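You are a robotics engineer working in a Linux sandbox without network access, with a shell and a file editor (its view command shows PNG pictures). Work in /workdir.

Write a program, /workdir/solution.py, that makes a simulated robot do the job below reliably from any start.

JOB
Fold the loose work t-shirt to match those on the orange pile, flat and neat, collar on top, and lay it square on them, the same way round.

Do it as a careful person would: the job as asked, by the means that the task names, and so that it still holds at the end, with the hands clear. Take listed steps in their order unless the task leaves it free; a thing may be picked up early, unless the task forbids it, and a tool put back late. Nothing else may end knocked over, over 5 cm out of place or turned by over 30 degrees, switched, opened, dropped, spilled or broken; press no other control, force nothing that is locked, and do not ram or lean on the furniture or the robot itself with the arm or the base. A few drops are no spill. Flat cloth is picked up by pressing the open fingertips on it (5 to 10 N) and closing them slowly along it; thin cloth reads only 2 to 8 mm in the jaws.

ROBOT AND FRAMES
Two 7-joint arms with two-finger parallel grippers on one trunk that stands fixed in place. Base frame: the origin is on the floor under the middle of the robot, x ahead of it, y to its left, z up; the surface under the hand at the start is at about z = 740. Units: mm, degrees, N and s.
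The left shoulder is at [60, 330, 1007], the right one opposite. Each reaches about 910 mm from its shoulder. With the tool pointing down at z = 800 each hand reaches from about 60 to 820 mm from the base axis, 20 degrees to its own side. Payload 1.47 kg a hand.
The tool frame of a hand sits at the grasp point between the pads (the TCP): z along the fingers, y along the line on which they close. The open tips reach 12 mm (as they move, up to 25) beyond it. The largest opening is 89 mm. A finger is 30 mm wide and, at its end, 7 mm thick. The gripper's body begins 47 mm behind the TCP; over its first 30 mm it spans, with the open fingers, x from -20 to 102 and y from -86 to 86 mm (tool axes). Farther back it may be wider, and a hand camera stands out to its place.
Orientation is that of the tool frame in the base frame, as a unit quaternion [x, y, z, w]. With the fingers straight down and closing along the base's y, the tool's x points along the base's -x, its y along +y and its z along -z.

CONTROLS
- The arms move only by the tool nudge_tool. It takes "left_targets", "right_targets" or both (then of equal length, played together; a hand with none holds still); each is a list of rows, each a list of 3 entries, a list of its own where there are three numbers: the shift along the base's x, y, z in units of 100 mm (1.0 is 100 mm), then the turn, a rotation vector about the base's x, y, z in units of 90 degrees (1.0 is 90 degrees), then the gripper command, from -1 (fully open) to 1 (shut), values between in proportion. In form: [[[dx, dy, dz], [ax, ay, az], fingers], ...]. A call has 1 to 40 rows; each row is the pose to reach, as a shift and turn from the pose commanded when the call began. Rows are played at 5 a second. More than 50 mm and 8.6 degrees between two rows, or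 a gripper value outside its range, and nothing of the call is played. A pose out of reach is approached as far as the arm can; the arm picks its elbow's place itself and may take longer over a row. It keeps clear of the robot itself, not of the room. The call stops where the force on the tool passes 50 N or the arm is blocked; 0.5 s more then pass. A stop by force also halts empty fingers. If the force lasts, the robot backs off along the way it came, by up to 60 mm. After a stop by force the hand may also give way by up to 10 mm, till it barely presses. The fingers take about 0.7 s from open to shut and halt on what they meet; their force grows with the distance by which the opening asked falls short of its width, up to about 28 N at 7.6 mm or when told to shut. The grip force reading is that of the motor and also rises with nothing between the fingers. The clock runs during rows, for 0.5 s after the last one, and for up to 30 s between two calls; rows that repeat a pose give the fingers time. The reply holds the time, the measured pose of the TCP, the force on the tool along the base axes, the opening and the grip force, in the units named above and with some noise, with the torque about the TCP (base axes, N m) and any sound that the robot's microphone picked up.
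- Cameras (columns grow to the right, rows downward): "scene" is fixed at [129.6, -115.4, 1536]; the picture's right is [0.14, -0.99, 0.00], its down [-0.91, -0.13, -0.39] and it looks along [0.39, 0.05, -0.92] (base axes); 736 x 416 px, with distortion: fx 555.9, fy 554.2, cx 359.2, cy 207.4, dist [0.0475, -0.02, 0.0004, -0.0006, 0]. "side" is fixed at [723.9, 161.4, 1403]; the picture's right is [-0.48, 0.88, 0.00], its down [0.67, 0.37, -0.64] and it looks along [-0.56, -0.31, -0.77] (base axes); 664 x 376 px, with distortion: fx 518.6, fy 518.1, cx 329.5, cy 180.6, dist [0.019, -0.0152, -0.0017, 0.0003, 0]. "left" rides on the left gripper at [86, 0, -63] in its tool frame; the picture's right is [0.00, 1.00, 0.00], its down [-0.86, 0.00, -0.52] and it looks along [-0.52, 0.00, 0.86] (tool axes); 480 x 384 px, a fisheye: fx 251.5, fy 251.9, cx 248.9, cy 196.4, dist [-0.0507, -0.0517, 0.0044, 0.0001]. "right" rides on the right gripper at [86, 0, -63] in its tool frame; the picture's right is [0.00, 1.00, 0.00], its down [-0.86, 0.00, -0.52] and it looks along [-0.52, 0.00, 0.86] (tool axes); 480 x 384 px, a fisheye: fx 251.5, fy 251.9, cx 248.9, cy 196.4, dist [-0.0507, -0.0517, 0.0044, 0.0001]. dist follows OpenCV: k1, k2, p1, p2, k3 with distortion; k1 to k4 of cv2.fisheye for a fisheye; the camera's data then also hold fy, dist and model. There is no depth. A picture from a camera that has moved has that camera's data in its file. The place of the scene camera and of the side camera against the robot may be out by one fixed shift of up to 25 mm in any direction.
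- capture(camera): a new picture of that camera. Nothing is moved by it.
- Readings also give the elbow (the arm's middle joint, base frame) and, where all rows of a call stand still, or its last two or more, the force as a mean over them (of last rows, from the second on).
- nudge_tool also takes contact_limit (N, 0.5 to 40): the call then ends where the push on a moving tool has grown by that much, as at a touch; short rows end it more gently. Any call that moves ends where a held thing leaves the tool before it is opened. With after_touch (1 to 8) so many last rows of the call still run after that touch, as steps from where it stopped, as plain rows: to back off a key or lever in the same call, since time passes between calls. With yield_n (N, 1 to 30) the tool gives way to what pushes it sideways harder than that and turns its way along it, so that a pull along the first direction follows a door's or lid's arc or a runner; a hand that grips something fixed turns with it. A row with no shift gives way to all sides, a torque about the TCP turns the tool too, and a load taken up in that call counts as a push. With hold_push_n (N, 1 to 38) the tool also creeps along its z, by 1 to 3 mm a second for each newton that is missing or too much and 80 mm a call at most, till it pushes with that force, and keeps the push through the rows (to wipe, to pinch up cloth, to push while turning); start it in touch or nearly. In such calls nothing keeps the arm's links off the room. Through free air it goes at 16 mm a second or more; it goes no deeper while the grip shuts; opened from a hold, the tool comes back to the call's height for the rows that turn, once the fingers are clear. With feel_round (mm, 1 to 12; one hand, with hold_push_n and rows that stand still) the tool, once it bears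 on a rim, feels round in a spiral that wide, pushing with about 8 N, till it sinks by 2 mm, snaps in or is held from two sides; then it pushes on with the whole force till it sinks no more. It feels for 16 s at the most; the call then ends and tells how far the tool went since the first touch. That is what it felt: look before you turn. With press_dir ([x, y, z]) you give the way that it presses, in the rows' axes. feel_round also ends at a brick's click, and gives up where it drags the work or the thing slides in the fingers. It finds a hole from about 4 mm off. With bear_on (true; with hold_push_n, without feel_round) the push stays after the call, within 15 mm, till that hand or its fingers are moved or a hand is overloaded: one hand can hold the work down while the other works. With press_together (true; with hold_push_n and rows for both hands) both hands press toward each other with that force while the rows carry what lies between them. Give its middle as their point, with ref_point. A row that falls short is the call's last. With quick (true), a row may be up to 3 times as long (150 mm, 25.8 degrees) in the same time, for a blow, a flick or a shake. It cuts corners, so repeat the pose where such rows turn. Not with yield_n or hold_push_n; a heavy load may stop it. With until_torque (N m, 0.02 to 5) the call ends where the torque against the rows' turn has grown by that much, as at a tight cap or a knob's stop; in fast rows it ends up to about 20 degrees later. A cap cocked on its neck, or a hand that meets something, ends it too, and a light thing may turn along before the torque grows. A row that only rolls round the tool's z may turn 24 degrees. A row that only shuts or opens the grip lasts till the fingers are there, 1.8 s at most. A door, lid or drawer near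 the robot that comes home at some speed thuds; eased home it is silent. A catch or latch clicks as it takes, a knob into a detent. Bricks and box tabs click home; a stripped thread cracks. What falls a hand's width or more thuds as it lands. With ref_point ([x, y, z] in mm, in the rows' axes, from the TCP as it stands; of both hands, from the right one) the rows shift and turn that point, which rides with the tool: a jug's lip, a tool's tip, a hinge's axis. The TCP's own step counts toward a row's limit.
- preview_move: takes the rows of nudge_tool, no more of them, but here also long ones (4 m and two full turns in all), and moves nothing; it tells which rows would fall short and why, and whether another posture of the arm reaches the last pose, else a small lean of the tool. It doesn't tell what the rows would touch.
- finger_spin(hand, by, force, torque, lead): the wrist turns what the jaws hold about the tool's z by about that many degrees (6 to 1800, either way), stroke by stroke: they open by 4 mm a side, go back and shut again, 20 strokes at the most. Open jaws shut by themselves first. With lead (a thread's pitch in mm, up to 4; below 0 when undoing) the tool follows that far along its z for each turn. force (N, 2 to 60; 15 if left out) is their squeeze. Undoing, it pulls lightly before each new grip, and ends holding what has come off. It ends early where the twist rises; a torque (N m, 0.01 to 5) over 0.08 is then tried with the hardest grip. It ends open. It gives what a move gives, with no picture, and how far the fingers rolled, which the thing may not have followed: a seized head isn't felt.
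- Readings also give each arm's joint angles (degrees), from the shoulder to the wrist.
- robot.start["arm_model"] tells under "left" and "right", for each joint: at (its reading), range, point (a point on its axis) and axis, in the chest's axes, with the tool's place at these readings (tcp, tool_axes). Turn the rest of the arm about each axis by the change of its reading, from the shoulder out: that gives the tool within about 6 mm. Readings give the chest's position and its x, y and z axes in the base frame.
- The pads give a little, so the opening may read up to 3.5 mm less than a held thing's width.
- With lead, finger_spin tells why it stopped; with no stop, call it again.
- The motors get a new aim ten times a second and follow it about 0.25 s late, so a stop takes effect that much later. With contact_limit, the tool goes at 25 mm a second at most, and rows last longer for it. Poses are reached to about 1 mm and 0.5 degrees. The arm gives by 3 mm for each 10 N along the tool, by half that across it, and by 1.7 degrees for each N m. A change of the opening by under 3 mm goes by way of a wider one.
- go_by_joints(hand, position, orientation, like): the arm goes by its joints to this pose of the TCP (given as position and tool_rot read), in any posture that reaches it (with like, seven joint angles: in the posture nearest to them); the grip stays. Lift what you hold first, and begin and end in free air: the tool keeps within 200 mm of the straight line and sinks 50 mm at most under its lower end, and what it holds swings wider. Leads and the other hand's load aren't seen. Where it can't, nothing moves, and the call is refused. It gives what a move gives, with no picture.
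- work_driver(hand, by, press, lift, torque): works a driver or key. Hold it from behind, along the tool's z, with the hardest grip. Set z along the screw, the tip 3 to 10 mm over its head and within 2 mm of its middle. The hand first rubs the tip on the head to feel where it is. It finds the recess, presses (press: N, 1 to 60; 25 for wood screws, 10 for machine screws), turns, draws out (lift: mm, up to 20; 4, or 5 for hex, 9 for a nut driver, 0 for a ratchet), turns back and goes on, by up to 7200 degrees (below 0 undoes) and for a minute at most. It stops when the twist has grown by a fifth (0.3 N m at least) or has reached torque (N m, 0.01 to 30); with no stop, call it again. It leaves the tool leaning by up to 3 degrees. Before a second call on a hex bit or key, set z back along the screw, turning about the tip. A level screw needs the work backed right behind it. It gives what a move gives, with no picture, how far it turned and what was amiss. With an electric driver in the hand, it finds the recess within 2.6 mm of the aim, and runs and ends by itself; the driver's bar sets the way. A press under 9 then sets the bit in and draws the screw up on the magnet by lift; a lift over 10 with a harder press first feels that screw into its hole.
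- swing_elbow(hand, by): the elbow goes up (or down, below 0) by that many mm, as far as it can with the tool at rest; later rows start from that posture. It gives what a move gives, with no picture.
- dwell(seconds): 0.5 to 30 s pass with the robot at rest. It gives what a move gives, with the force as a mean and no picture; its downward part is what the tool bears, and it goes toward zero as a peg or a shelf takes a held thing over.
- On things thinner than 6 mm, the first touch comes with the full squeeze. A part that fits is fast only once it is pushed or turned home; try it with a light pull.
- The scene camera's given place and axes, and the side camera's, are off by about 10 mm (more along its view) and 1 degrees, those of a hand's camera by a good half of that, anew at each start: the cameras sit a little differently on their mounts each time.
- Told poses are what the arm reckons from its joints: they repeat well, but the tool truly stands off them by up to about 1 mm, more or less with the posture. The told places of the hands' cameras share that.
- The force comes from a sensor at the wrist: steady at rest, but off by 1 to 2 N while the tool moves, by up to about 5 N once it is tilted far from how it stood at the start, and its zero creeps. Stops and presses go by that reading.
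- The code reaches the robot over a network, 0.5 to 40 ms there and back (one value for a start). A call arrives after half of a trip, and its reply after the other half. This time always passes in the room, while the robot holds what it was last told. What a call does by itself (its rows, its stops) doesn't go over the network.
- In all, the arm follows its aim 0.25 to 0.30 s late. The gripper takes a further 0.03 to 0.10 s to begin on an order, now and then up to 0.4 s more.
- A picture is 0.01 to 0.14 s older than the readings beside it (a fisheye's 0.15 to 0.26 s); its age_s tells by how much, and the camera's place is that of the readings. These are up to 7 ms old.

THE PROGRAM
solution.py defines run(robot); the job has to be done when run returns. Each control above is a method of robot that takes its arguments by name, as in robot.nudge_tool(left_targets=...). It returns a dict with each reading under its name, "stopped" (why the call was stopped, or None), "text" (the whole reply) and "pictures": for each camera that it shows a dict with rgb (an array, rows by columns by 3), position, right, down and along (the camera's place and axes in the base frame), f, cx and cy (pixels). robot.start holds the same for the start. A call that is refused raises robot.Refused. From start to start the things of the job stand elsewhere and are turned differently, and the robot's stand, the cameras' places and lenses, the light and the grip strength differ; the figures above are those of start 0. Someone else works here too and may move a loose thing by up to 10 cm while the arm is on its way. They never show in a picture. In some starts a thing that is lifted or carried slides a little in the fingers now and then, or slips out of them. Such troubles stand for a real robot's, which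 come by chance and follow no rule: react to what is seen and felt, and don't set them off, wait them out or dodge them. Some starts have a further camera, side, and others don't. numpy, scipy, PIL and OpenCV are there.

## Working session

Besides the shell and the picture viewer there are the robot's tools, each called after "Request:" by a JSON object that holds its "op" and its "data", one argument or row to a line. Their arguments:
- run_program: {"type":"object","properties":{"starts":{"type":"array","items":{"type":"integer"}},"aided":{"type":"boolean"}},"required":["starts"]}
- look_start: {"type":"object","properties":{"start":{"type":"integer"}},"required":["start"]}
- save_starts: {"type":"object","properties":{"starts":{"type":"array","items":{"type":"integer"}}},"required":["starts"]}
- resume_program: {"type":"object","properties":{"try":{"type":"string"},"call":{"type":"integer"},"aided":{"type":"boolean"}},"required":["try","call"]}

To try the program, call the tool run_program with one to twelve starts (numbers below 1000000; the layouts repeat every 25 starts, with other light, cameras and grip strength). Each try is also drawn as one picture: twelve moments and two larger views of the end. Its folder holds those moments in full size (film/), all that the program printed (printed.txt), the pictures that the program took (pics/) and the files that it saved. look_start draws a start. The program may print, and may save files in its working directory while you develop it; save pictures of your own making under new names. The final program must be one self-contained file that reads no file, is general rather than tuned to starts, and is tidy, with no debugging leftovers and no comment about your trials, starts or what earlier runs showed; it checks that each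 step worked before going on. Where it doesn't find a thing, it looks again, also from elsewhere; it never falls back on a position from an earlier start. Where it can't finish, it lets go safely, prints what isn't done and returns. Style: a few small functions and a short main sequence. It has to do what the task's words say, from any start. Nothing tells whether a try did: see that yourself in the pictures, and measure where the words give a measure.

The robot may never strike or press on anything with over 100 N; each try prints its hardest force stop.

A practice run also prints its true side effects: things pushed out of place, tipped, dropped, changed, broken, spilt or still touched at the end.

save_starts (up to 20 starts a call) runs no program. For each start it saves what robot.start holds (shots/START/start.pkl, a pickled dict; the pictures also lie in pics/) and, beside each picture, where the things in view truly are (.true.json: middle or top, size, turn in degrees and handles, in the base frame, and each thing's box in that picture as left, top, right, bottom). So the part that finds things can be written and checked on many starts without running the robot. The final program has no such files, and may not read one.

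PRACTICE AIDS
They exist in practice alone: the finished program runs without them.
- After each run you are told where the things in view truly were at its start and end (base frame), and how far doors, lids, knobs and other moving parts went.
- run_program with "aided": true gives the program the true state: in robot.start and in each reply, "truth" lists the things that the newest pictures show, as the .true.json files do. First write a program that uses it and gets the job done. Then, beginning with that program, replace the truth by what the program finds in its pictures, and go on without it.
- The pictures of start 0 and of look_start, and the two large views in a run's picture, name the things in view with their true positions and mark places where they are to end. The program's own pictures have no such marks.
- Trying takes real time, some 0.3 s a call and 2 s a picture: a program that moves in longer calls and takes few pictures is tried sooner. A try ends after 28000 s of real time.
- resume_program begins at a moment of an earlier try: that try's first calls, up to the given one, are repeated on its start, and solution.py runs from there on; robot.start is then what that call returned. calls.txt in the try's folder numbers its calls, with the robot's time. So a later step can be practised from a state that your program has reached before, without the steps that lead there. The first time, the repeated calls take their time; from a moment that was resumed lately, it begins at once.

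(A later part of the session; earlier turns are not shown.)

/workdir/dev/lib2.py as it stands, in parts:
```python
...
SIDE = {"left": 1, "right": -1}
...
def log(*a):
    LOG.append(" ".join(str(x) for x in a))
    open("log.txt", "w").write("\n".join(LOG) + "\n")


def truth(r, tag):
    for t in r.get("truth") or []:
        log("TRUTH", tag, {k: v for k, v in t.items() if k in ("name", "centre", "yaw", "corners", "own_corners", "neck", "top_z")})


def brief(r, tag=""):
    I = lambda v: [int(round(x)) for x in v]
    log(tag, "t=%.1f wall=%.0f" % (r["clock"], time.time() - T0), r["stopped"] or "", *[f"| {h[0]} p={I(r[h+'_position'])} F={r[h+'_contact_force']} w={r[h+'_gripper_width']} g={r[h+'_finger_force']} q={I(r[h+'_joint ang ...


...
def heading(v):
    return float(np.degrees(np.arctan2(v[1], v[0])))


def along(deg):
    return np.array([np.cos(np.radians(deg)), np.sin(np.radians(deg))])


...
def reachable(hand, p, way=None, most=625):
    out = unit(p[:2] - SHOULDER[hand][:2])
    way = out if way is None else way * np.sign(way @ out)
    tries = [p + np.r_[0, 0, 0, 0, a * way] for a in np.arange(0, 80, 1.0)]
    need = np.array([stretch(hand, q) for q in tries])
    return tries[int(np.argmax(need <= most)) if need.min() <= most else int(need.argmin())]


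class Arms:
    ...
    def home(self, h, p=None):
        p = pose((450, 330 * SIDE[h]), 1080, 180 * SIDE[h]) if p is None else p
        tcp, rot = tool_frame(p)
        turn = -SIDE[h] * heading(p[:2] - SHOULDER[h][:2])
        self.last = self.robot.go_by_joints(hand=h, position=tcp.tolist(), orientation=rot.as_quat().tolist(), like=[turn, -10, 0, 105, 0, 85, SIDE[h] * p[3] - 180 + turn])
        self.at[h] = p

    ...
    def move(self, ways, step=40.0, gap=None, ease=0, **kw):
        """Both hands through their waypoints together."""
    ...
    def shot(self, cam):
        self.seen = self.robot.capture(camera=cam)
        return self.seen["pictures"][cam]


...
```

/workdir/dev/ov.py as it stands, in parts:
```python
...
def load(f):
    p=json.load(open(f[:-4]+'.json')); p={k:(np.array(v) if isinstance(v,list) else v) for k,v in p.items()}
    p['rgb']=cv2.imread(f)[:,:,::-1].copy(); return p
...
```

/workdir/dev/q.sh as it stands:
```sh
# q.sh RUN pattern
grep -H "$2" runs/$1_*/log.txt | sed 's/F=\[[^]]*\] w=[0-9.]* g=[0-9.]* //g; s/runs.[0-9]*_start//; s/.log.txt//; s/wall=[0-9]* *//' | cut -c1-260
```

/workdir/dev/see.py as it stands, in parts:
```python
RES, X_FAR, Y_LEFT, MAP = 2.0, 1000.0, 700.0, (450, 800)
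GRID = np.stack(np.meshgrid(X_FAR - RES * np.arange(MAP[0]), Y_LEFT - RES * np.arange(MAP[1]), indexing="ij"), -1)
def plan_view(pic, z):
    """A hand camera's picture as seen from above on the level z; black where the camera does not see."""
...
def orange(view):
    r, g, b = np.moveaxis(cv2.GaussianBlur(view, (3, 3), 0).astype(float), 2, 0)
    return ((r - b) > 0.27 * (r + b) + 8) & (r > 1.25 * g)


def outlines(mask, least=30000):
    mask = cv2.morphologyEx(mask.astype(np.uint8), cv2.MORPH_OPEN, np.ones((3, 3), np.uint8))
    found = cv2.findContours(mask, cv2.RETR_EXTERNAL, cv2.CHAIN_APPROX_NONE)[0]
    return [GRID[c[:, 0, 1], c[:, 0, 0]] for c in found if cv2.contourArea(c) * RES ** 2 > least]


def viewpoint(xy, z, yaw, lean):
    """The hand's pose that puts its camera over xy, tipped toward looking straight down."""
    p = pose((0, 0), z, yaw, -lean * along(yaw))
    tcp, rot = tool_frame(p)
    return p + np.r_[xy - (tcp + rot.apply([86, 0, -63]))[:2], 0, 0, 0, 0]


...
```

View /workdir/start0/pics/000_scene.png

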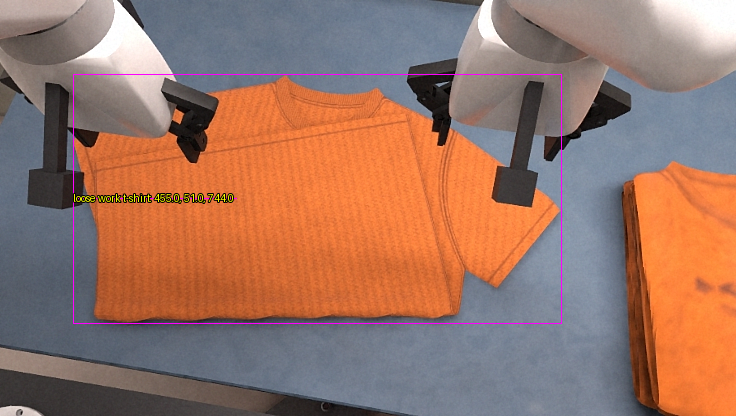

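View /workdir/runs/026_start1/film.png

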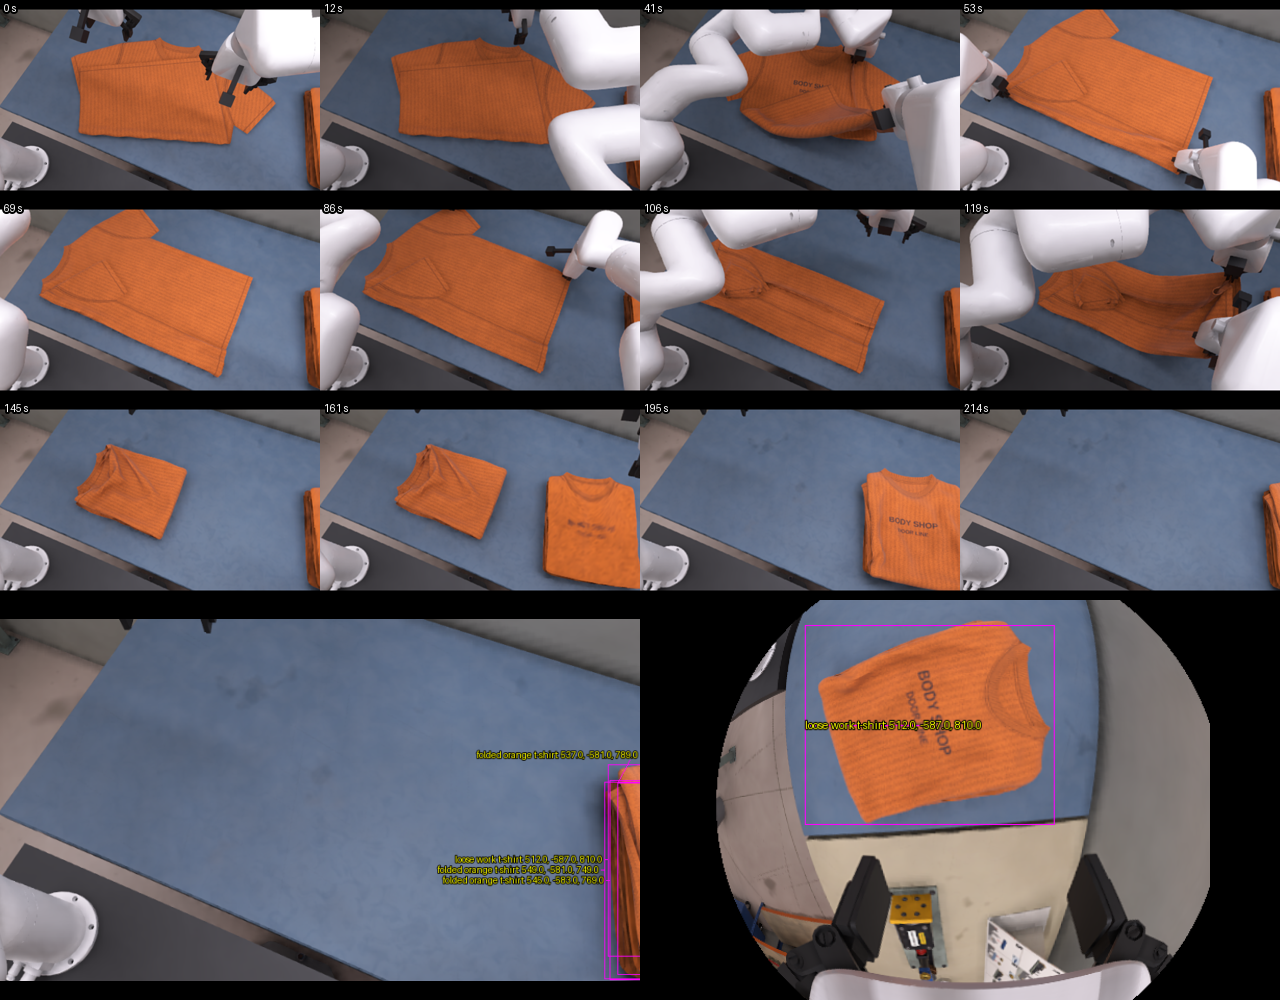

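```bash
cd /workdir; cat dev/lib0.py | head -80; cat dev/piles.json | head -c 1500; ls shots/3 shots/3/pics; cat shots/3/pics/000_scene.json; cat runs/026_start1/pics/005_right.json; cat runs/026_start1/calls.txt | cut -c1-140 | head -150
```

```text
import pickle
import numpy as np
import cv2
from scipy.spatial.transform import Rotation as Rot

HANDS = ("left", "right")
DOWN = Rot.from_quat([0, 1, 0, 0])


def tool(yaw=0.0, pitch=0.0, roll=0.0):
    return Rot.from_euler("z", yaw, degrees=True) * Rot.from_euler("y", pitch, degrees=True) * Rot.from_euler("x", roll, degrees=True) * DOWN


class Arms:
    def __init__(self, robot):
        self.robot = robot
        self.last = robot.start
        self.grip = {h: (-1.0 if robot.start[h + "_gripper_width"] > 80 else 1.0 if robot.start[h + "_gripper_width"] < 12 else 1 - robot.start[h + "_gripper_width"] / 44.5) for h in HANDS}

    def pos(self, h):
        return np.array(self.last[h + "_position"], float)

    def rot(self, h):
        return Rot.from_quat(self.last[h + "_tool_rot"])

    def play(self, paths, **kw):
        """paths: hand -> list of (pos, rot, grip), one per row."""
        n = max(len(p) for p in paths.values())
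        for a in range(0, n, 40):
            args = {}
            for h, path in paths.items():
                p0, r0 = self.pos(h), self.rot(h)
                part = [path[min(i, len(path) - 1)] for i in range(a, min(n, a + 40))]
                args[h + "_targets"] = [[((p - p0) / 100).tolist(), ((r * r0.inv()).as_rotvec(degrees=True) / 90).tolist(), float(g)] for p, r, g in part]
                self.grip[h] = part[-1][2]
            self.last = self.robot.nudge_tool(**args, **kw)
            if self.last["stopped"]:
                print("stopped:", self.last["stopped"])
                break
        return self.last

    def go(self, step=40.0, **goals):
        kw = {k: goals.pop(k) for k in list(goals) if k not in HANDS}
        ways = {h: (g if isinstance(g, list) else [g]) for h, g in goals.items()}
        cur = {h: (self.pos(h), self.rot(h), self.grip[h]) for h in ways}
        paths = {h: [] for h in ways}
        for k in range(max(len(w) for w in ways.values())):
            nxt = {}
            for h, w in ways.items():
                g = tuple(w[min(k, len(w) - 1)]) + (None, None)
                nxt[h] = (np.array(g[0], float), cur[h][1] if g[1] is None else g[1], cur[h][2] if g[2] is None else g[2])
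            n = max(1, *[int(np.ceil(max(np.linalg.norm(nxt[h][0] - cur[h][0]) / step, np.degrees((nxt[h][1] * cur[h][1].inv()).magnitude()) / 7.5))) for h in ways])
            for h in ways:
                turn = (nxt[h][1] * cur[h][1].inv()).as_rotvec()
                for i in range(1, n + 1):
                    t = i / n
                    paths[h].append((cur[h][0] + t * (nxt[h][0] - cur[h][0]), Rot.from_rotvec(t * turn) * cur[h][1], cur[h][2] + t * (nxt[h][2] - cur[h][2])))
            cur = nxt
        return self.play(paths, **kw)

    def shot(self, cam):
        r = self.robot.capture(camera=cam)
        return r["pictures"][cam]


def project(pic, pts):
    d = np.asarray(pts, float) - pic["position"]
    x, y, z = d @ pic["right"], d @ pic["down"], d @ pic["along"]
    k = pic["dist"]
    if pic["model"] == "fisheye":
        r = np.hypot(x, y) + 1e-9
        t = np.arctan2(r, z)
        s = t * (1 + k[0] * t**2 + k[1] * t**4 + k[2] * t**6 + k[3] * t**8) / r
        u, v, ok = x * s, y * s, t < 1.12
    else:
        a, b = x / np.maximum(z, 1e-6), y / np.maximum(z, 1e-6)
        r2 = a * a + b * b
        s = 1 + k[0] * r2 + k[1] * r2**2 + k[4] * r2**3
        u = a * s + 2 * k[2] * a * b + k[3] * (r2 + 2 * a * a)
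        v = b * s + k[2] * (r2 + 2 * b * b) + 2 * k[3] * a * b
{"0": [428.0, -577.0, 3.0], "1": [534.0, -583.0, 13.0], "11": [544.0, -494.0, -6.0], "2": [461.0, -570.0, -9.0], "22": [421.0, -656.0, -6.0], "3": [402.0, -623.0, 3.0], "4": [460.0, -599.0, -6.0], "5": [548.0, -547.0, 4.0], "6": [517.0, -470.0, -2.0], "7": [515.0, -501.0, -5.0], "8": [456.0, -574.0, 7.0], "9": [555.0, -486.0, 6.0], "10": [404.0, -609.0, 1.0], "12": [452.0, -568.0, -5.0], "13": [415.0, -599.0, -7.0], "14": [464.0, -519.0, -8.0], "15": [410.0, -604.0, 4.0], "16": [485.0, -571.0, -9.0], "17": [445.0, -596.0, -6.0], "18": [449.0, -585.0, 0.0], "19": [551.0, -582.0, 12.0], "20": [423.0, -520.0, -8.0], "21": [417.0, -595.0, 0.0], "23": [529.0, -457.0, -6.0], "24": [476.0, -579.0, -2.0]}shots/3:
pics
start.pkl

shots/3/pics:
000_left.json
000_left.png
000_left.true.json
000_right.json
000_right.png
000_right.true.json
000_scene.json
000_scene.png
000_scene.true.json
000_side.json
000_side.png
000_side.true.json
{"position": [110.3, -35.5, 1543.8], "right": [-0.3138, -0.9495, 0.0], "down": [-0.8776, 0.2901, -0.3818], "along": [0.3625, -0.1198, -0.9242], "f": 555.9, "cx": 359.2, "cy": 207.4, "fy": 554.2, "dist": [0.0475, -0.02, 0.0004, -0.0006, 0], "model": "radial", "age_s": 0.106}{"position": [471.2, -559.5, 1238.0], "right": [1.0, -0.0038, 0.0017], "down": [-0.0041, -0.9608, 0.2774], "along": [0.0006, -0.2774, -0.9608], "f": 251.5, "cx": 248.9, "cy": 196.4, "fy": 251.9, "dist": [-0.0507, -0.0517, 0.0044, 0.0001], "model": "fisheye", "age_s": 0.256}1 3.8 s go_by_joints
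2 6.8 s go_by_joints
3 7.5 s nudge_tool
4 7.5 s capture
5 10.1 s nudge_tool
6 10.1 s capture
7 12.3 s go_by_joints
8 13.6 s nudge_tool
9 14.8 s nudge_tool
10 26.7 s nudge_tool
11 30.1 s nudge_tool
12 31.8 s nudge_tool
13 33.0 s nudge_tool
14 40.7 s nudge_tool
15 47.5 s nudge_tool
16 53.0 s nudge_tool
17 54.0 s nudge_tool
18 55.3 s nudge_tool
19 56.3 s nudge_tool
20 58.1 s go_by_joints
21 60.0 s go_by_joints
22 60.7 s nudge_tool
23 60.7 s capture
24 63.1 s nudge_tool
25 63.1 s capture
26 68.8 s go_by_joints
27 71.6 s go_by_joints
28 73.9 s nudge_tool
29 75.2 s nudge_tool
30 85.5 s nudge_tool
31 85.5 s capture
32 85.6 s capture
33 90.0 s nudge_tool
34 91.0 s nudge_tool
35 92.3 s nudge_tool
36 94.1 s nudge_tool
37 96.8 s go_by_joints
38 98.5 s go_by_joints
39 99.2 s nudge_tool
40 99.2 s capture
41 101.7 s nudge_tool
42 101.7 s capture
43 106.2 s go_by_joints
44 107.8 s go_by_joints
45 110.2 s nudge_tool
46 111.7 s nudge_tool
47 111.7 s capture
48 111.8 s capture
49 113.6 s nudge_tool
50 116.9 s nudge_tool
51 116.9 s capture
52 116.9 s capture
53 119.3 s nudge_tool
54 122.8 s nudge_tool
55 122.9 s capture
56 122.9 s capture
57 125.7 s nudge_tool
58 125.7 s capture
59 128.0 s nudge_tool
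60 129.6 s nudge_tool
61 131.9 s nudge_tool
62 135.8 s go_by_joints
63 138.2 s go_by_joints
64 138.9 s nudge_tool
65 139.0 s capture
66 141.3 s nudge_tool
67 141.4 s capture
68 144.7 s go_by_joints
69 146.0 s nudge_tool
70 147.6 s nudge_tool
71 152.5 s nudge_tool
72 154.8 s nudge_tool
73 157.2 s nudge_tool
74 158.3 s nudge_tool
75 158.3 s capture
76 161.0 s nudge_tool
77 161.0 s capture
78 163.1 s go_by_joints
79 166.0 s go_by_joints
80 168.1 s nudge_tool
81 168.8 s nudge_tool
82 168.9 s capture
83 168.9 s capture
84 170.6 s nudge_tool
85 173.9 s nudge_tool
86 173.9 s capture
87 173.9 s capture
88 177.3 s nudge_tool
89 177.4 s capture
90 177.4 s capture
91 183.6 s nudge_tool
92 183.6 s capture
93 183.6 s capture
94 188.2 s nudge_tool
95 188.2 s capture
96 188.2 s capture
97 189.7 s nudge_tool
98 191.1 s nudge_tool
99 192.9 s nudge_tool
100 194.8 s go_by_joints
101 195.5 s nudge_tool
102 195.5 s capture
103 198.2 s nudge_tool
104 198.2 s capture
105 202.4 s go_by_joints
106 203.6 s nudge_tool
107 205.1 s nudge_tool
108 210.3 s nudge_tool
109 212.4 s nudge_tool
110 213.8 s nudge_tool
111 213.8 s capture
```

```bash
cd /workdir; grep -n "look(" runs/024_start10/solution.py; ls runs/024_start10/pics | grep png | head -20; grep -h "TRUTH" runs/024_start10/log.txt | head -3 | cut -c1-420; python dev/ov.py 024_start1[01] 2 1.4 746 180 800 -450 500 left:1 left:2
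```

```text
212:def look(A, hand, middle, level, yaw, offset=0, lean=15, z=1130):
331:    seen = look(A, "left", c, 748, 0, 70, 8)
432:    look(A, "right", np.array([470, -560]), 794, -90); truth(A.seen, "pile")
473:    look(A, "right", P0, 794, -90); truth(A.seen, "near")
501:    look(A, "right", P, ptop + 10, -90); truth(A.seen, "placed")
000_left.png
000_right.png
000_scene.png
000_side.png
005_right.png
007_right.png
013_left.png
016_left.png
041_left.png
044_left.png
052_left.png
053_right.png
063_left.png
065_left.png
071_left.png
072_right.png
077_left.png
078_right.png
081_right.png
082_left.png
TRUTH pile {'name': 'loose work t-shirt', 'centre': [442.0, 35.0, 744.0], 'corners': [[252.0, 278.0, 741.0], [340.0, -272.0, 743.0], [489.0, -350.0, 741.0], [528.0, 392.0, 742.0]], 'top_z': 758.0, 'own_corners': [[487.0, 346.0, 746.0], [616.0, -131.0, 746.0], [489.0, -350.0, 741.0], [546.0, 372.0, 741.0]], 'neck': [648.0, 1.0, 742.0]}
TRUTH pile {'name': 'folded orange t-shirt', 'centre': [404.0, -609.0, 789.0], 'yaw': -89.0}
TRUTH pile {'name': 'folded orange t-shirt', 'centre': [414.0, -611.0, 769.0], 'yaw': -88.0}
```

View /workdir/dev/m.png

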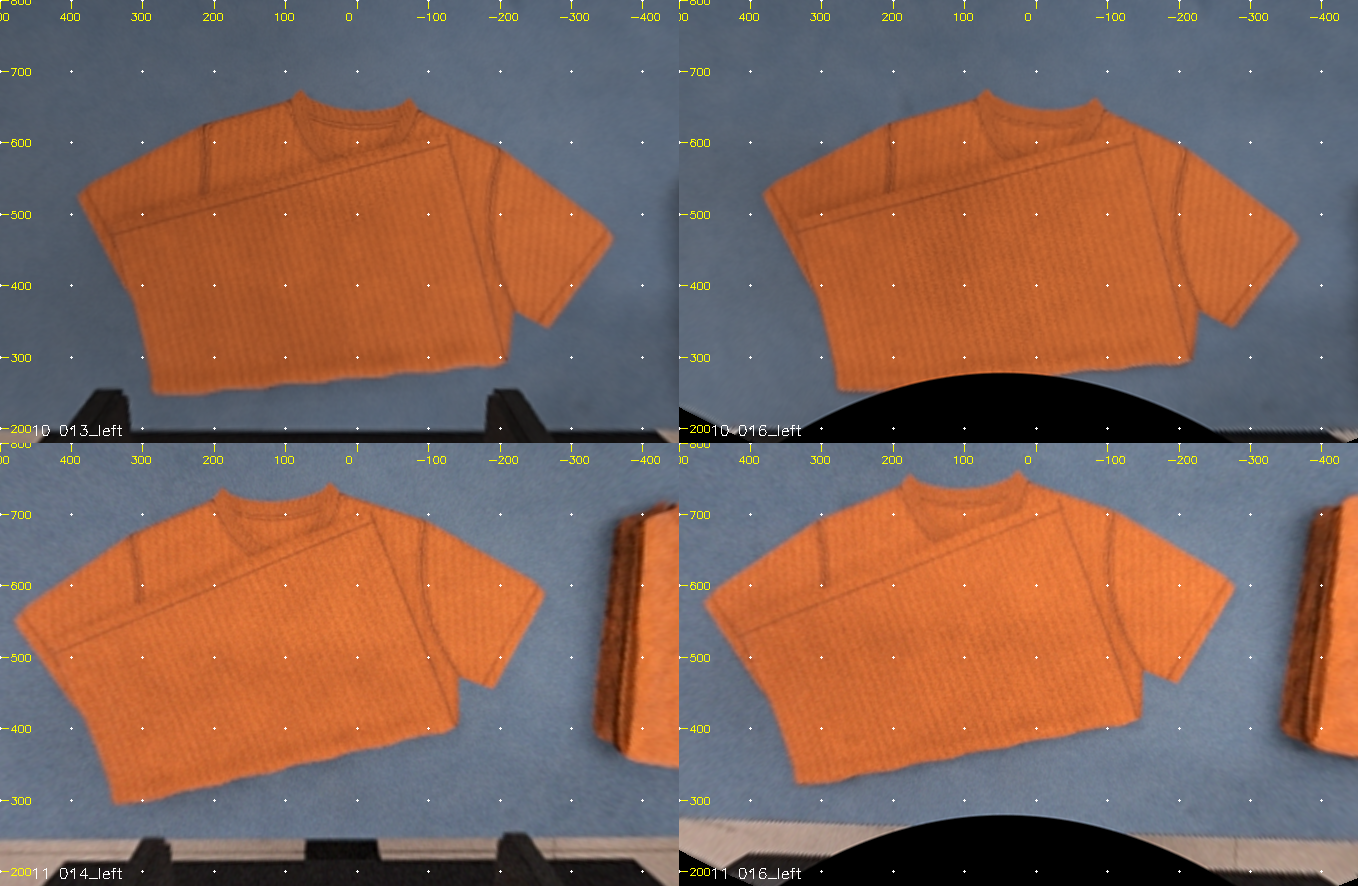

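```bash
cd /workdir; cat > dev/t1.py <<'EOF'
import sys,glob,ast,time; sys.path.insert(0,'dev')
from ov import load
exec(open('dev/lib2.py').read()); exec(open('dev/see.py').read())
LENGTH, HALF, STITCH = 677, 247, 0

def shirt_frame(outline):
    yaw = 0.0
    for _ in range(2):
        tips = np.array([outline[np.argmax(outline @ along(yaw + a))] for a in (75, -75)])
        yaw = heading(tips[0] - tips[1]) - 90
    rel = outline - tips.mean(0)
    ahead, aside = rel @ along(yaw), rel @ along(yaw + 90)
    return tips.mean(0) + along(yaw) * np.median(ahead[(abs(aside) < 15) & (ahead > 0)]), yaw, np.linalg.norm(tips[0]-tips[1]), np.median(ahead[(abs(aside) < 15) & (ahead > 0)])

def seam(view, outline, yaw):
    red = np.log(view[..., 0] + 1.0)
    dark = cv2.GaussianBlur(red, (0, 0), 3) - red
    inner = np.zeros(MAP, np.uint8)
    cv2.fillPoly(inner, [np.round((np.array([X_FAR, Y_LEFT]) - outline)[:, ::-1] / RES).astype(np.int32)], 1)
    inner = cv2.erode(inner, np.ones((13, 13), np.uint8)) > 0
    pts, w = GRID[inner], dark[inner]
    w = w - w.mean()
    best = []
    from scipy.ndimage import gaussian_filter1d
    for a in yaw + np.arange(-35, 35, 0.25):
        sums = gaussian_filter1d(np.bincount(np.round(pts @ along(a) + 500).astype(int), w), 1.5)
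        best.append((sums.max(), a, sums.argmax() - 500))
    s, a, d = max(best)
    return a, d, s, np.median([b[0] for b in best]), max(b[0] for b in best if abs(b[1]-a)>4)

for d in sorted(glob.glob('runs/024_*')):
    t = [ast.literal_eval(l[l.index('{'):]) for l in open(d+'/log.txt') if l.startswith('TRUTH pile') and 'loose' in l]
    if not t: print(d,'no truth'); continue
    t=t[0]
    N=np.array(t['neck'][:2]); HL,HR,SR,SL=[np.array(c[:2]) for c in t['own_corners']]
    ty=heading(SL-SR)-90; ha=heading(HL-HR)-90
    res=[]; t0=time.time()
    for f in sorted(glob.glob(d+'/pics/*_left.png'))[1:3]:
        v=plan_view(load(f),746); o=min(outlines(orange(v)),key=lambda c:np.linalg.norm(c.mean(0)-N))
        n,yaw,span,rise=shirt_frame(o); a,dd,s,med,nxt=seam(v,o,yaw)
        th=np.radians(a-yaw); off=dd-n@along(a)
        # fold crosses the centre line at v0
        v0=(LENGTH-(off+17))/(1+np.cos(th))
        M=n-v0*along(yaw)+(LENGTH-v0)*along(a)
        hr=M-HALF*along(a+90)
        res.append(np.r_[(n-N)@along(ty),(n-N)@along(ty+90),yaw-ty,span,rise,a-ha,(hr-HR)@along(ha),(hr-HR)@along(ha+90),s,med,nxt])
    print(d[9:],np.round(np.mean(res,0),1).tolist(),'diff',np.round(res[0]-res[1],0)[[0,1,3,5,6]].tolist(),round(time.time()-t0,1))
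EOF
python dev/t1.py
```

```text
start10 [-2.9, -0.0, -0.1, 744.4, 146.6, -0.1, 1.9, 0.7, 6.5, 0.5, 1.3] diff [-1.0, 8.0, 0.0, 0.0, -1.0] 0.2
start11 [-5.1, -8.8, -0.7, 734.7, 144.5, -0.8, -0.6, -7.1, 5.3, 0.4, 1.2] diff [-17.0, 21.0, 1.0, 1.0, -13.0] 0.2
start12 [-4.9, -3.0, -0.1, 752.2, 147.6, -0.2, -0.5, -1.4, 4.9, 0.4, 1.1] diff [0.0, -16.0, -0.0, 0.0, -6.0] 0.2
start13 [-2.0, 1.0, 0.2, 762.0, 150.5, 0.2, 2.8, 1.1, 6.5, 0.5, 1.2] diff [8.0, 4.0, 0.0, 0.0, 6.0] 0.2
start14 [-2.6, -0.6, -0.3, 744.7, 146.4, -0.6, 1.7, -0.5, 4.9, 0.4, 1.1] diff [-10.0, 6.0, -1.0, 1.0, -7.0] 0.2
start15 [1.6, -0.1, -0.3, 770.3, 152.9, -0.2, 4.7, 0.2, 5.2, 0.3, 0.9] diff [0.0, 6.0, 2.0, 1.0, 1.0] 0.2
start16 [-5.0, -2.8, -1.2, 729.1, 142.6, -1.1, -0.7, -0.1, 4.5, 0.4, 1.1] diff [4.0, 19.0, -0.0, 0.0, 8.0] 0.2
start17 [-4.0, -3.0, -0.7, 732.1, 145.0, -0.8, -0.1, -1.4, 6.4, 0.5, 1.3] diff [-8.0, 10.0, -0.0, 0.0, -7.0] 0.2
start18 [-5.1, -1.6, -0.7, 736.3, 145.9, -0.9, -1.3, -0.2, 5.6, 0.5, 1.1] diff [-3.0, 29.0, -4.0, 1.0, 7.0] 0.2
start20 [-2.0, -2.4, -0.2, 760.1, 149.5, -0.3, 0.7, -0.9, 5.0, 0.4, 1.1] diff [-8.0, 25.0, 4.0, 2.0, -1.0] 0.2
start21 [-6.1, -2.7, -0.4, 734.9, 144.2, -0.3, -0.3, 0.3, 4.6, 0.4, 1.1] diff [11.0, -6.0, 1.0, 0.0, 8.0] 0.2
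start23 [-6.0, -4.9, -0.6, 737.1, 144.5, -0.7, -0.1, -3.2, 5.6, 0.4, 1.1] diff [14.0, 4.0, 2.0, 1.0, 16.0] 0.2
```

```bash
cd /workdir; cat > dev/e13.py <<'EOF'

AIR = 0
def job(robot):
    A = Arms(robot)
    t = robot.start["truth"][0]
    c = np.array(t["centre"][:2], float) + [10, 0]
    A.home("left"); A.home("right")
    A.shot("left"); A.shot("right"); truth(A.seen, "start")
    for h in ("right", "left"):
        s = SIDE[h]
        for (dx, dy), z, yaw, lean in (((0, 0), 1130, 180, 8), ((0, 200), 1130, 180, 8), ((0, 100), 1130, 90, 8), ((0, 0), 1130, 0, 8), ((0, 150), 1130, 0, 8), ((120, 100), 930, 0, 8), ((120, 100), 930, 180, 8)):
            p = reachable(h, viewpoint(c + [dx, dy * s] - (70 if z > 1000 else 40) * along(yaw * s), z, yaw * s, lean))
            brief(A.move({h: [p]}, step=110, gap=89, quick=True), h)
            A.shot(h)
        truth(A.seen, h)
        A.home(h)
    for z, yaw, lean, off in ((1130, -180, 8, 70), (1130, -90, 15, 0), (1200, -180, 15, 30), (1130, -90, 25, 0)):
        brief(A.move({"right": [reachable("right", viewpoint(np.array([470, -560]) - off * along(yaw), z, yaw, lean))]}, step=110, gap=89, quick=True), "pile")
        A.shot("right")
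    truth(A.seen, "pile")
EOF
cat dev/lib2.py dev/see.py dev/e13.py > solution.py; bash dev/q.sh 026 "pinch" >/dev/null; grep -h "pinch" runs/02[3-6]_*/log.txt | sed 's/t=.*wall=[0-9]* //; s/p=\[[^]]*\] F=\[[^]]*\] //g; s/q=\[[^]]*\]//g' | awk '{print}' | head -130 | paste - - - - - | cut -c1-330
```

```text
air pinch  | l w=88.9 g=0.0  | r w=36.3 g=0.1 	air pinch  | l w=36.3 g=0.0  | r w=36.3 g=0.0 	air pinch  | l w=40.6 g=0.0  | r w=40.2 g=0.0 	air pinch  | l w=88.7 g=0.2  | r w=36.0 g=0.0 	air pinch  | l w=36.0 g=0.1  | r w=36.0 g=0.0 
air pinch  | l w=40.1 g=0.2  | r w=40.1 g=0.0 	air pinch  | l w=88.8 g=0.1  | r w=49.9 g=0.0 	air pinch  | l w=88.8 g=0.1  | r w=35.5 g=0.1 	air pinch  | l w=36.0 g=0.0  | r w=35.5 g=0.1 	air pinch  | l w=39.6 g=0.1  | r w=40.0 g=0.0 
air pinch  | l w=88.8 g=0.1  | r w=35.6 g=0.1 	air pinch  | l w=36.0 g=0.0  | r w=35.6 g=0.2 	air pinch  | l w=39.6 g=0.1  | r w=39.6 g=0.0 	air pinch  | l w=88.9 g=0.0  | r w=35.6 g=0.1 	air pinch  | l w=35.6 g=0.1  | r w=35.6 g=0.2 
air pinch  | l w=40.5 g=0.1  | r w=39.6 g=0.0 	air pinch  | l w=88.7 g=0.1  | r w=36.0 g=0.0 	air pinch  | l w=36.0 g=0.0  | r w=36.0 g=0.0 	air pinch  | l w=39.7 g=0.0  | r w=40.0 g=0.1 	pinch  | l w=88.9 g=0.0  | r w=3.1 g=4.4 
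pinch  | l w=4.3 g=9.6  | r w=3.1 g=3.9 	pinch  | l w=3.1 g=18.5  | r w=2.3 g=28.2 	hem pinch  | l w=2.7 g=28.0  | r w=0.4 g=2.1 	fold pinch  | l w=4.3 g=27.8  | r w=5.1 g=27.9 	pinch  | l w=88.7 g=0.1  | r w=4.3 g=4.8 
pinch  | l w=88.7 g=0.0  | r w=6.5 g=8.4 	pinch  | l w=4.3 g=8.2  | r w=4.3 g=27.6 	pinch  | l w=2.3 g=28.2  | r w=3.6 g=27.8 	hem pinch  | l w=3.6 g=6.1  | r w=3.2 g=27.6 	fold pinch  | l w=8.5 g=27.5  | r w=7.2 g=24.3 
pinch  | l w=88.7 g=0.0  | r w=2.7 g=8.8 	pinch  | l w=4.1 g=27.7  | r w=2.7 g=8.8 	pinch  | l w=3.1 g=11.2  | r w=3.1 g=9.3 	hem pinch  | l w=0.0 g=19.6  | r w=2.7 g=27.8 	pinch  | l w=88.7 g=0.0  | r w=3.1 g=4.1 
pinch  | l w=4.1 g=24.1  | r w=3.1 g=3.9 	pinch  | l w=2.7 g=14.4  | r w=3.1 g=17.5 	hem pinch  | l w=4.1 g=8.5  | r w=4.1 g=9.0 	fold pinch  | l w=7.5 g=15.0  | r w=7.5 g=15.3 	pinch  | l w=88.8 g=0.1  | r w=3.1 g=26.2 
pinch  | l w=88.8 g=0.1  | r w=2.9 g=12.1 	pinch  | l w=4.0 g=28.1  | r w=2.9 g=12.1 	pinch  | l w=3.1 g=20.9  | r w=2.4 g=27.8 	hem pinch  | l w=1.9 g=25.6  | r w=2.4 g=10.8 	fold pinch  | l w=6.8 g=3.8  | r w=8.4 g=28.2 
pinch  | l w=88.8 g=0.1  | r w=3.2 g=5.5 	pinch  | l w=4.8 g=7.2  | r w=3.2 g=5.1 	pinch  | l w=3.2 g=9.9  | r w=3.2 g=7.4 	hem pinch  | l w=4.3 g=7.9  | r w=4.1 g=6.7 	fold pinch  | l w=6.4 g=9.9  | r w=6.4 g=20.0 
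pinch  | l w=88.9 g=0.0  | r w=2.9 g=7.1 	pinch  | l w=4.0 g=27.6  | r w=2.9 g=7.3 	pinch  | l w=2.9 g=11.8  | r w=2.4 g=27.8 	hem pinch  | l w=4.0 g=9.8  | r w=2.9 g=28.3 	fold pinch  | l w=3.3 g=7.0  | r w=4.0 g=9.6 
pinch  | l w=88.8 g=0.1  | r w=2.9 g=10.4 	pinch  | l w=4.0 g=27.8  | r w=2.9 g=9.4 	pinch  | l w=2.9 g=22.0  | r w=2.9 g=11.8 	hem pinch  | l w=6.4 g=3.0  | r w=2.9 g=26.2 	fold pinch  | l w=9.6 g=27.5  | r w=4.5 g=28.2 
pinch  | l w=88.9 g=0.0  | r w=2.9 g=7.9 	pinch  | l w=4.3 g=8.9  | r w=2.9 g=6.9 	pinch  | l w=2.9 g=28.1  | r w=2.9 g=13.1 	hem pinch  | l w=3.6 g=28.2  | r w=3.6 g=27.6 	fold pinch  | l w=8.6 g=27.8  | r w=7.2 g=17.1 
pinch  | l w=88.7 g=0.1  | r w=2.9 g=6.9 	pinch  | l w=4.9 g=8.3  | r w=2.9 g=7.3 	pinch  | l w=3.2 g=11.5  | r w=2.9 g=11.1 	hem pinch  | l w=3.5 g=11.1  | r w=2.9 g=25.6 	fold pinch  | l w=8.7 g=26.2  | r w=8.4 g=19.1 
pinch  | l w=88.8 g=0.1  | r w=3.2 g=3.7 	pinch  | l w=4.0 g=28.1  | r w=3.2 g=3.1 	pinch  | l w=2.9 g=27.8  | r w=2.9 g=28.3 	hem pinch  | l w=3.2 g=27.6  | r w=4.0 g=6.9 	fold pinch  | l w=3.2 g=5.9  | r w=6.8 g=3.7 
pinch  | l w=88.7 g=0.1  | r w=7.5 g=2.4 	pinch  | l w=88.7 g=0.1  | r w=3.2 g=4.8 	pinch  | l w=4.1 g=21.6  | r w=3.2 g=4.6 	pinch  | l w=2.3 g=21.8  | r w=4.1 g=21.8 	hem pinch  | l w=2.3 g=21.5  | r w=3.5 g=8.3 
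fold pinch  | l w=9.3 g=21.4  | r w=9.3 g=21.9 	air pinch  | l w=88.7 g=0.0  | r w=36.0 g=0.0 	air pinch  | l w=36.4 g=0.1  | r w=36.0 g=0.1 	air pinch  | l w=39.4 g=0.1  | r w=40.1 g=0.1 	air pinch  | l w=88.8 g=0.1  | r w=35.6 g=0.1 
air pinch  | l w=35.6 g=0.1  | r w=35.6 g=0.0 	air pinch  | l w=40.3 g=0.1  | r w=39.6 g=0.1 	air pinch  | l w=88.7 g=0.0  | r w=36.0 g=0.1 	air pinch  | l w=35.7 g=0.1  | r w=36.0 g=0.0 	air pinch  | l w=40.3 g=0.1  | r w=40.0 g=0.0 
air pinch  | l w=88.8 g=0.1  | r w=36.0 g=0.1 	air pinch  | l w=36.0 g=0.1  | r w=36.0 g=0.1 	air pinch  | l w=39.6 g=0.1  | r w=40.4 g=0.1 	air pinch  | l w=88.8 g=0.0  | r w=50.0 g=0.2 	air pinch  | l w=88.8 g=0.1  | r w=35.6 g=0.2 
air pinch  | l w=36.0 g=0.1  | r w=35.6 g=0.1 	air pinch  | l w=40.0 g=0.0  | r w=40.0 g=0.2 	air pinch  | l w=88.7 g=0.2  | r w=35.5 g=0.1 	air pinch  | l w=36.0 g=0.1  | r w=35.5 g=0.0 	air pinch  | l w=39.6 g=0.0  | r w=40.5 g=0.0 
pinch  | l w=88.8 g=0.1  | r w=3.3 g=4.2 	pinch  | l w=4.1 g=28.0  | r w=3.3 g=4.3 	pinch  | l w=3.7 g=8.8  | r w=2.2 g=28.1 	hem pinch  | l w=3.7 g=28.2  | r w=4.8 g=5.9 	fold pinch  | l w=8.5 g=20.8  | r w=8.9 g=27.8 
pinch  | l w=88.8 g=0.0  | r w=3.2 g=4.6 	pinch  | l w=4.0 g=28.0  | r w=3.2 g=4.5 	pinch  | l w=2.8 g=10.7  | r w=2.5 g=14.5 	hem pinch  | l w=4.8 g=8.2  | r w=3.2 g=9.6 	fold pinch  | l w=8.8 g=26.0  | r w=7.5 g=24.7 
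pinch  | l w=88.7 g=0.0  | r w=3.1 g=4.7 	pinch  | l w=4.1 g=22.4  | r w=3.1 g=4.2 	pinch  | l w=3.1 g=8.4  | r w=2.7 g=5.7 	hem pinch  | l w=4.1 g=7.6  | r w=3.7 g=7.0 	fold pinch stopped in row 7 (left hand): the held thing left the tool; the commanded pose is now the measured one | l w=28.6 g=0.8  | r w=27.9 g=1.8 
pinch  | l w=88.8 g=0.1  | r w=3.3 g=3.5 	pinch  | l w=4.0 g=28.0  | r w=3.3 g=4.3 	pinch  | l w=2.6 g=11.4  | r w=2.3 g=27.9 	hem pinch  | l w=3.6 g=27.6  | r w=3.3 g=27.9 	fold pinch  | l w=8.2 g=28.2  | r w=8.2 g=22.0 
pinch  | l w=88.8 g=0.1  | r w=3.1 g=5.0 	pinch  | l w=4.8 g=7.6  | r w=3.1 g=4.7 	pinch  | l w=3.1 g=27.9  | r w=2.8 g=8.8 	hem pinch  | l w=4.5 g=7.0  | r w=3.9 g=9.7 	fold pinch  | l w=8.7 g=27.8  | r w=9.2 g=28.0 
pinch  | l w=88.7 g=0.0  | r w=3.5 g=2.7 	pinch  | l w=4.3 g=8.7  | r w=2.3 g=27.9 	pinch  | l w=3.2 g=6.3  | r w=4.1 g=6.6 	hem pinch  | l w=4.1 g=8.3  | r w=4.3 g=7.7 	fold pinch  | l w=8.4 g=26.2  | r w=8.1 g=26.9 
```

Request:
{"op": "run_program", "data": {
  "starts": [100,101,102,103,104,105,106,111,112,116,122,123],
  "aided": true
}}

```text
start 100: the program ran to its end; ended at 40 s after 42 calls; force stops 0; side effects: none; picture: runs/027_start100/film.png
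truly, at the start (base frame, mm): loose work t-shirt middle [455.0, 51.0, 744.0], its own corners (two of the hem, then the upper outer ends) [[474.0, 364.0, 747.0], [642.0, -100.0, 746.0], [534.0, -328.0, 741.0], [531.0, 395.0, 741.0]], the middle of its top edge [664.0, 34.0, 742.0], 64% lying open
truly, at the end (base frame, mm): loose work t-shirt middle [455.0, 51.0, 744.0], its own corners (two of the hem, then the upper outer ends) [[474.0, 364.0, 747.0], [642.0, -100.0, 746.0], [534.0, -328.0, 741.0], [531.0, 395.0, 741.0]], the middle of its top edge [664.0, 34.0, 742.0], 64% lying open; folded orange t-shirt middle [428.0, -577.0, 789.0], turned -87.0 degrees; folded orange t-shirt middle [437.0, -577.0, 769.0], turned -86.0 degrees; folded orange t-shirt middle [442.0, -574.0, 749.0], turned -88.0 degrees

start 101: the program ran to its end; ended at 43 s after 42 calls; force stops 0; side effects: none; picture: runs/027_start101/film.png
truly, at the start (base frame, mm): loose work t-shirt middle [454.0, 44.0, 744.0], its own corners (two of the hem, then the upper outer ends) [[427.0, 357.0, 747.0], [662.0, -77.0, 746.0], [589.0, -319.0, 741.0], [478.0, 396.0, 741.0]], the middle of its top edge [664.0, 58.0, 742.0], 64% lying open
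truly, at the end (base frame, mm): loose work t-shirt middle [454.0, 44.0, 744.0], its own corners (two of the hem, then the upper outer ends) [[427.0, 357.0, 747.0], [662.0, -77.0, 746.0], [589.0, -319.0, 741.0], [478.0, 396.0, 741.0]], the middle of its top edge [664.0, 58.0, 742.0], 64% lying open; folded orange t-shirt middle [534.0, -583.0, 789.0], turned -77.0 degrees; folded orange t-shirt middle [543.0, -588.0, 769.0], turned -76.0 degrees; folded orange t-shirt middle [547.0, -578.0, 749.0], turned -79.0 degrees

start 102: the program ran to its end; ended at 45 s after 42 calls; force stops 0; side effects: none; picture: runs/027_start102/film.png
truly, at the start (base frame, mm): loose work t-shirt middle [451.0, 65.0, 744.0], its own corners (two of the hem, then the upper outer ends) [[474.0, 378.0, 747.0], [637.0, -88.0, 746.0], [526.0, -315.0, 741.0], [531.0, 409.0, 741.0]], the middle of its top edge [660.0, 46.0, 742.0], 64% lying open
truly, at the end (base frame, mm): loose work t-shirt middle [451.0, 65.0, 744.0], its own corners (two of the hem, then the upper outer ends) [[474.0, 378.0, 747.0], [637.0, -88.0, 746.0], [526.0, -315.0, 741.0], [531.0, 409.0, 741.0]], the middle of its top edge [660.0, 46.0, 742.0], 64% lying open; folded orange t-shirt middle [461.0, -570.0, 789.0], turned -99.0 degrees; folded orange t-shirt middle [469.0, -584.0, 769.0], turned -98.0 degrees; folded orange t-shirt middle [475.0, -576.0, 749.0], turned -101.0 degrees

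start 103: the program ran to its end; ended at 42 s after 42 calls; force stops 0; side effects: none; picture: runs/027_start103/film.png
truly, at the start (base frame, mm): loose work t-shirt middle [468.0, 4.0, 744.0], its own corners (two of the hem, then the upper outer ends) [[448.0, 318.0, 747.0], [672.0, -122.0, 746.0], [593.0, -362.0, 741.0], [501.0, 356.0, 741.0]], the middle of its top edge [677.0, 13.0, 742.0], 64% lying open
truly, at the end (base frame, mm): loose work t-shirt middle [468.0, 4.0, 744.0], its own corners (two of the hem, then the upper outer ends) [[448.0, 318.0, 747.0], [672.0, -122.0, 746.0], [593.0, -362.0, 741.0], [501.0, 356.0, 741.0]], the middle of its top edge [677.0, 13.0, 742.0], 64% lying open; folded orange t-shirt middle [402.0, -623.0, 789.0], turned -87.0 degrees; folded orange t-shirt middle [412.0, -623.0, 769.0], turned -86.0 degrees; folded orange t-shirt middle [417.0, -620.0, 749.0], turned -89.0 degrees

start 104: the program ran to its end; ended at 45 s after 42 calls; force stops 0; side effects: none; picture: runs/027_start104/film.png
truly, at the start (base frame, mm): loose work t-shirt middle [478.0, 41.0, 744.0], its own corners (two of the hem, then the upper outer ends) [[474.0, 355.0, 747.0], [676.0, -96.0, 746.0], [584.0, -332.0, 741.0], [529.0, 390.0, 741.0]], the middle of its top edge [687.0, 39.0, 742.0], 64% lying open
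truly, at the end (base frame, mm): loose work t-shirt middle [478.0, 41.0, 744.0], its own corners (two of the hem, then the upper outer ends) [[474.0, 355.0, 747.0], [676.0, -96.0, 746.0], [584.0, -332.0, 741.0], [529.0, 390.0, 741.0]], the middle of its top edge [687.0, 39.0, 742.0], 64% lying open; folded orange t-shirt middle [460.0, -599.0, 789.0], turned -96.0 degrees; folded orange t-shirt middle [469.0, -611.0, 769.0], turned -95.0 degrees; folded orange t-shirt middle [475.0, -608.0, 749.0], turned -98.0 degrees

start 105: the program ran to its end; ended at 42 s after 42 calls; force stops 0; side effects: none; picture: runs/027_start105/film.png
truly, at the start (base frame, mm): loose work t-shirt middle [509.0, 132.0, 744.0], its own corners (two of the hem, then the upper outer ends) [[560.0, 442.0, 747.0], [680.0, -38.0, 746.0], [548.0, -254.0, 741.0], [620.0, 467.0, 741.0]], the middle of its top edge [715.0, 93.0, 742.0], 64% lying open
truly, at the end (base frame, mm): loose work t-shirt middle [509.0, 132.0, 744.0], its own corners (two of the hem, then the upper outer ends) [[560.0, 442.0, 747.0], [680.0, -38.0, 746.0], [548.0, -254.0, 741.0], [620.0, 467.0, 741.0]], the middle of its top edge [715.0, 93.0, 742.0], 64% lying open; folded orange t-shirt middle [548.0, -547.0, 789.0], turned -86.0 degrees; folded orange t-shirt middle [557.0, -546.0, 769.0], turned -85.0 degrees; folded orange t-shirt middle [563.0, -543.0, 749.0], turned -87.0 degrees

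start 106: the program ran to its end; ended at 46 s after 42 calls; force stops 0; side effects: none; picture: runs/027_start106/film.png
truly, at the start (base frame, mm): loose work t-shirt middle [465.0, 151.0, 744.0], its own corners (two of the hem, then the upper outer ends) [[439.0, 464.0, 747.0], [671.0, 28.0, 746.0], [596.0, -213.0, 741.0], [492.0, 503.0, 741.0]], the middle of its top edge [674.0, 164.0, 742.0], 64% lying open
truly, at the end (base frame, mm): loose work t-shirt middle [465.0, 151.0, 744.0], its own corners (two of the hem, then the upper outer ends) [[439.0, 464.0, 747.0], [671.0, 28.0, 746.0], [596.0, -213.0, 741.0], [492.0, 503.0, 741.0]], the middle of its top edge [674.0, 164.0, 742.0], 64% lying open; folded orange t-shirt middle [517.0, -470.0, 789.0], turned -92.0 degrees; folded orange t-shirt middle [527.0, -477.0, 769.0], turned -91.0 degrees; folded orange t-shirt middle [533.0, -475.0, 749.0], turned -94.0 degrees

start 111: the program ran to its end; ended at 48 s after 42 calls; force stops 0; side effects: none; picture: runs/027_start111/film.png
truly, at the start (base frame, mm): loose work t-shirt middle [520.0, 122.0, 744.0], its own corners (two of the hem, then the upper outer ends) [[524.0, 436.0, 747.0], [715.0, -19.0, 746.0], [618.0, -253.0, 741.0], [579.0, 470.0, 741.0]], the middle of its top edge [730.0, 116.0, 742.0], 64% lying open; folded orange t-shirt middle [544.0, -494.0, 789.0], turned -96.0 degrees
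truly, at the end (base frame, mm): loose work t-shirt middle [520.0, 122.0, 744.0], its own corners (two of the hem, then the upper outer ends) [[524.0, 436.0, 747.0], [715.0, -19.0, 746.0], [618.0, -253.0, 741.0], [579.0, 470.0, 741.0]], the middle of its top edge [730.0, 116.0, 742.0], 64% lying open; folded orange t-shirt middle [544.0, -494.0, 789.0], turned -96.0 degrees; folded orange t-shirt middle [553.0, -505.0, 769.0], turned -94.0 degrees; folded orange t-shirt middle [559.0, -502.0, 749.0], turned -97.0 degrees

start 112: the program ran to its end; ended at 44 s after 42 calls; force stops 0; side effects: none; picture: runs/027_start112/film.png
truly, at the start (base frame, mm): loose work t-shirt middle [454.0, 27.0, 744.0], its own corners (two of the hem, then the upper outer ends) [[480.0, 340.0, 747.0], [638.0, -128.0, 746.0], [525.0, -354.0, 741.0], [538.0, 370.0, 741.0]], the middle of its top edge [663.0, 6.0, 742.0], 64% lying open
truly, at the end (base frame, mm): loose work t-shirt middle [454.0, 27.0, 744.0], its own corners (two of the hem, then the upper outer ends) [[480.0, 340.0, 747.0], [638.0, -128.0, 746.0], [525.0, -354.0, 741.0], [538.0, 370.0, 741.0]], the middle of its top edge [663.0, 6.0, 742.0], 64% lying open; folded orange t-shirt middle [452.0, -568.0, 789.0], turned -95.0 degrees; folded orange t-shirt middle [461.0, -578.0, 769.0], turned -94.0 degrees; folded orange t-shirt middle [467.0, -576.0, 749.0], turned -97.0 degrees

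start 116: the program ran to its end; ended at 45 s after 42 calls; force stops 0; side effects: none; picture: runs/027_start116/film.png
truly, at the start (base frame, mm): loose work t-shirt middle [426.0, 75.0, 744.0], its own corners (two of the hem, then the upper outer ends) [[456.0, 388.0, 747.0], [607.0, -83.0, 746.0], [491.0, -307.0, 741.0], [514.0, 417.0, 741.0]], the middle of its top edge [633.0, 50.0, 742.0], 64% lying open
truly, at the end (base frame, mm): loose work t-shirt middle [426.0, 75.0, 744.0], its own corners (two of the hem, then the upper outer ends) [[456.0, 388.0, 747.0], [607.0, -83.0, 746.0], [491.0, -307.0, 741.0], [514.0, 417.0, 741.0]], the middle of its top edge [633.0, 50.0, 742.0], 64% lying open; folded orange t-shirt middle [485.0, -571.0, 789.0], turned -99.0 degrees; folded orange t-shirt middle [493.0, -585.0, 769.0], turned -98.0 degrees; folded orange t-shirt middle [499.0, -577.0, 749.0], turned -101.0 degrees

start 122: the program ran to its end; ended at 46 s after 42 calls; force stops 0; side effects: none; picture: runs/027_start122/film.png
truly, at the start (base frame, mm): loose work t-shirt middle [458.0, -18.0, 744.0], its own corners (two of the hem, then the upper outer ends) [[469.0, 296.0, 747.0], [648.0, -165.0, 746.0], [545.0, -396.0, 741.0], [526.0, 328.0, 741.0]], the middle of its top edge [667.0, -31.0, 742.0], 64% lying open
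truly, at the end (base frame, mm): loose work t-shirt middle [458.0, -18.0, 744.0], its own corners (two of the hem, then the upper outer ends) [[469.0, 296.0, 747.0], [648.0, -165.0, 746.0], [545.0, -396.0, 741.0], [526.0, 328.0, 741.0]], the middle of its top edge [667.0, -31.0, 742.0], 64% lying open; folded orange t-shirt middle [421.0, -656.0, 789.0], turned -96.0 degrees; folded orange t-shirt middle [431.0, -668.0, 769.0], turned -95.0 degrees; folded orange t-shirt middle [436.0, -665.0, 749.0], turned -98.0 degrees

start 123: the program ran to its end; ended at 45 s after 42 calls; force stops 0; side effects: none; picture: runs/027_start123/film.png
truly, at the start (base frame, mm): loose work t-shirt middle [530.0, 119.0, 744.0], its own corners (two of the hem, then the upper outer ends) [[550.0, 432.0, 747.0], [717.0, -32.0, 746.0], [608.0, -261.0, 741.0], [607.0, 463.0, 741.0]], the middle of its top edge [739.0, 102.0, 742.0], 64% lying open; folded orange t-shirt middle [529.0, -457.0, 789.0], turned -96.0 degrees
truly, at the end (base frame, mm): loose work t-shirt middle [530.0, 119.0, 744.0], its own corners (two of the hem, then the upper outer ends) [[550.0, 432.0, 747.0], [717.0, -32.0, 746.0], [608.0, -261.0, 741.0], [607.0, 463.0, 741.0]], the middle of its top edge [739.0, 102.0, 742.0], 64% lying open; folded orange t-shirt middle [529.0, -457.0, 789.0], turned -96.0 degrees; folded orange t-shirt middle [539.0, -469.0, 769.0], turned -95.0 degrees; folded orange t-shirt middle [544.0, -466.0, 749.0], turned -97.0 degrees
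```

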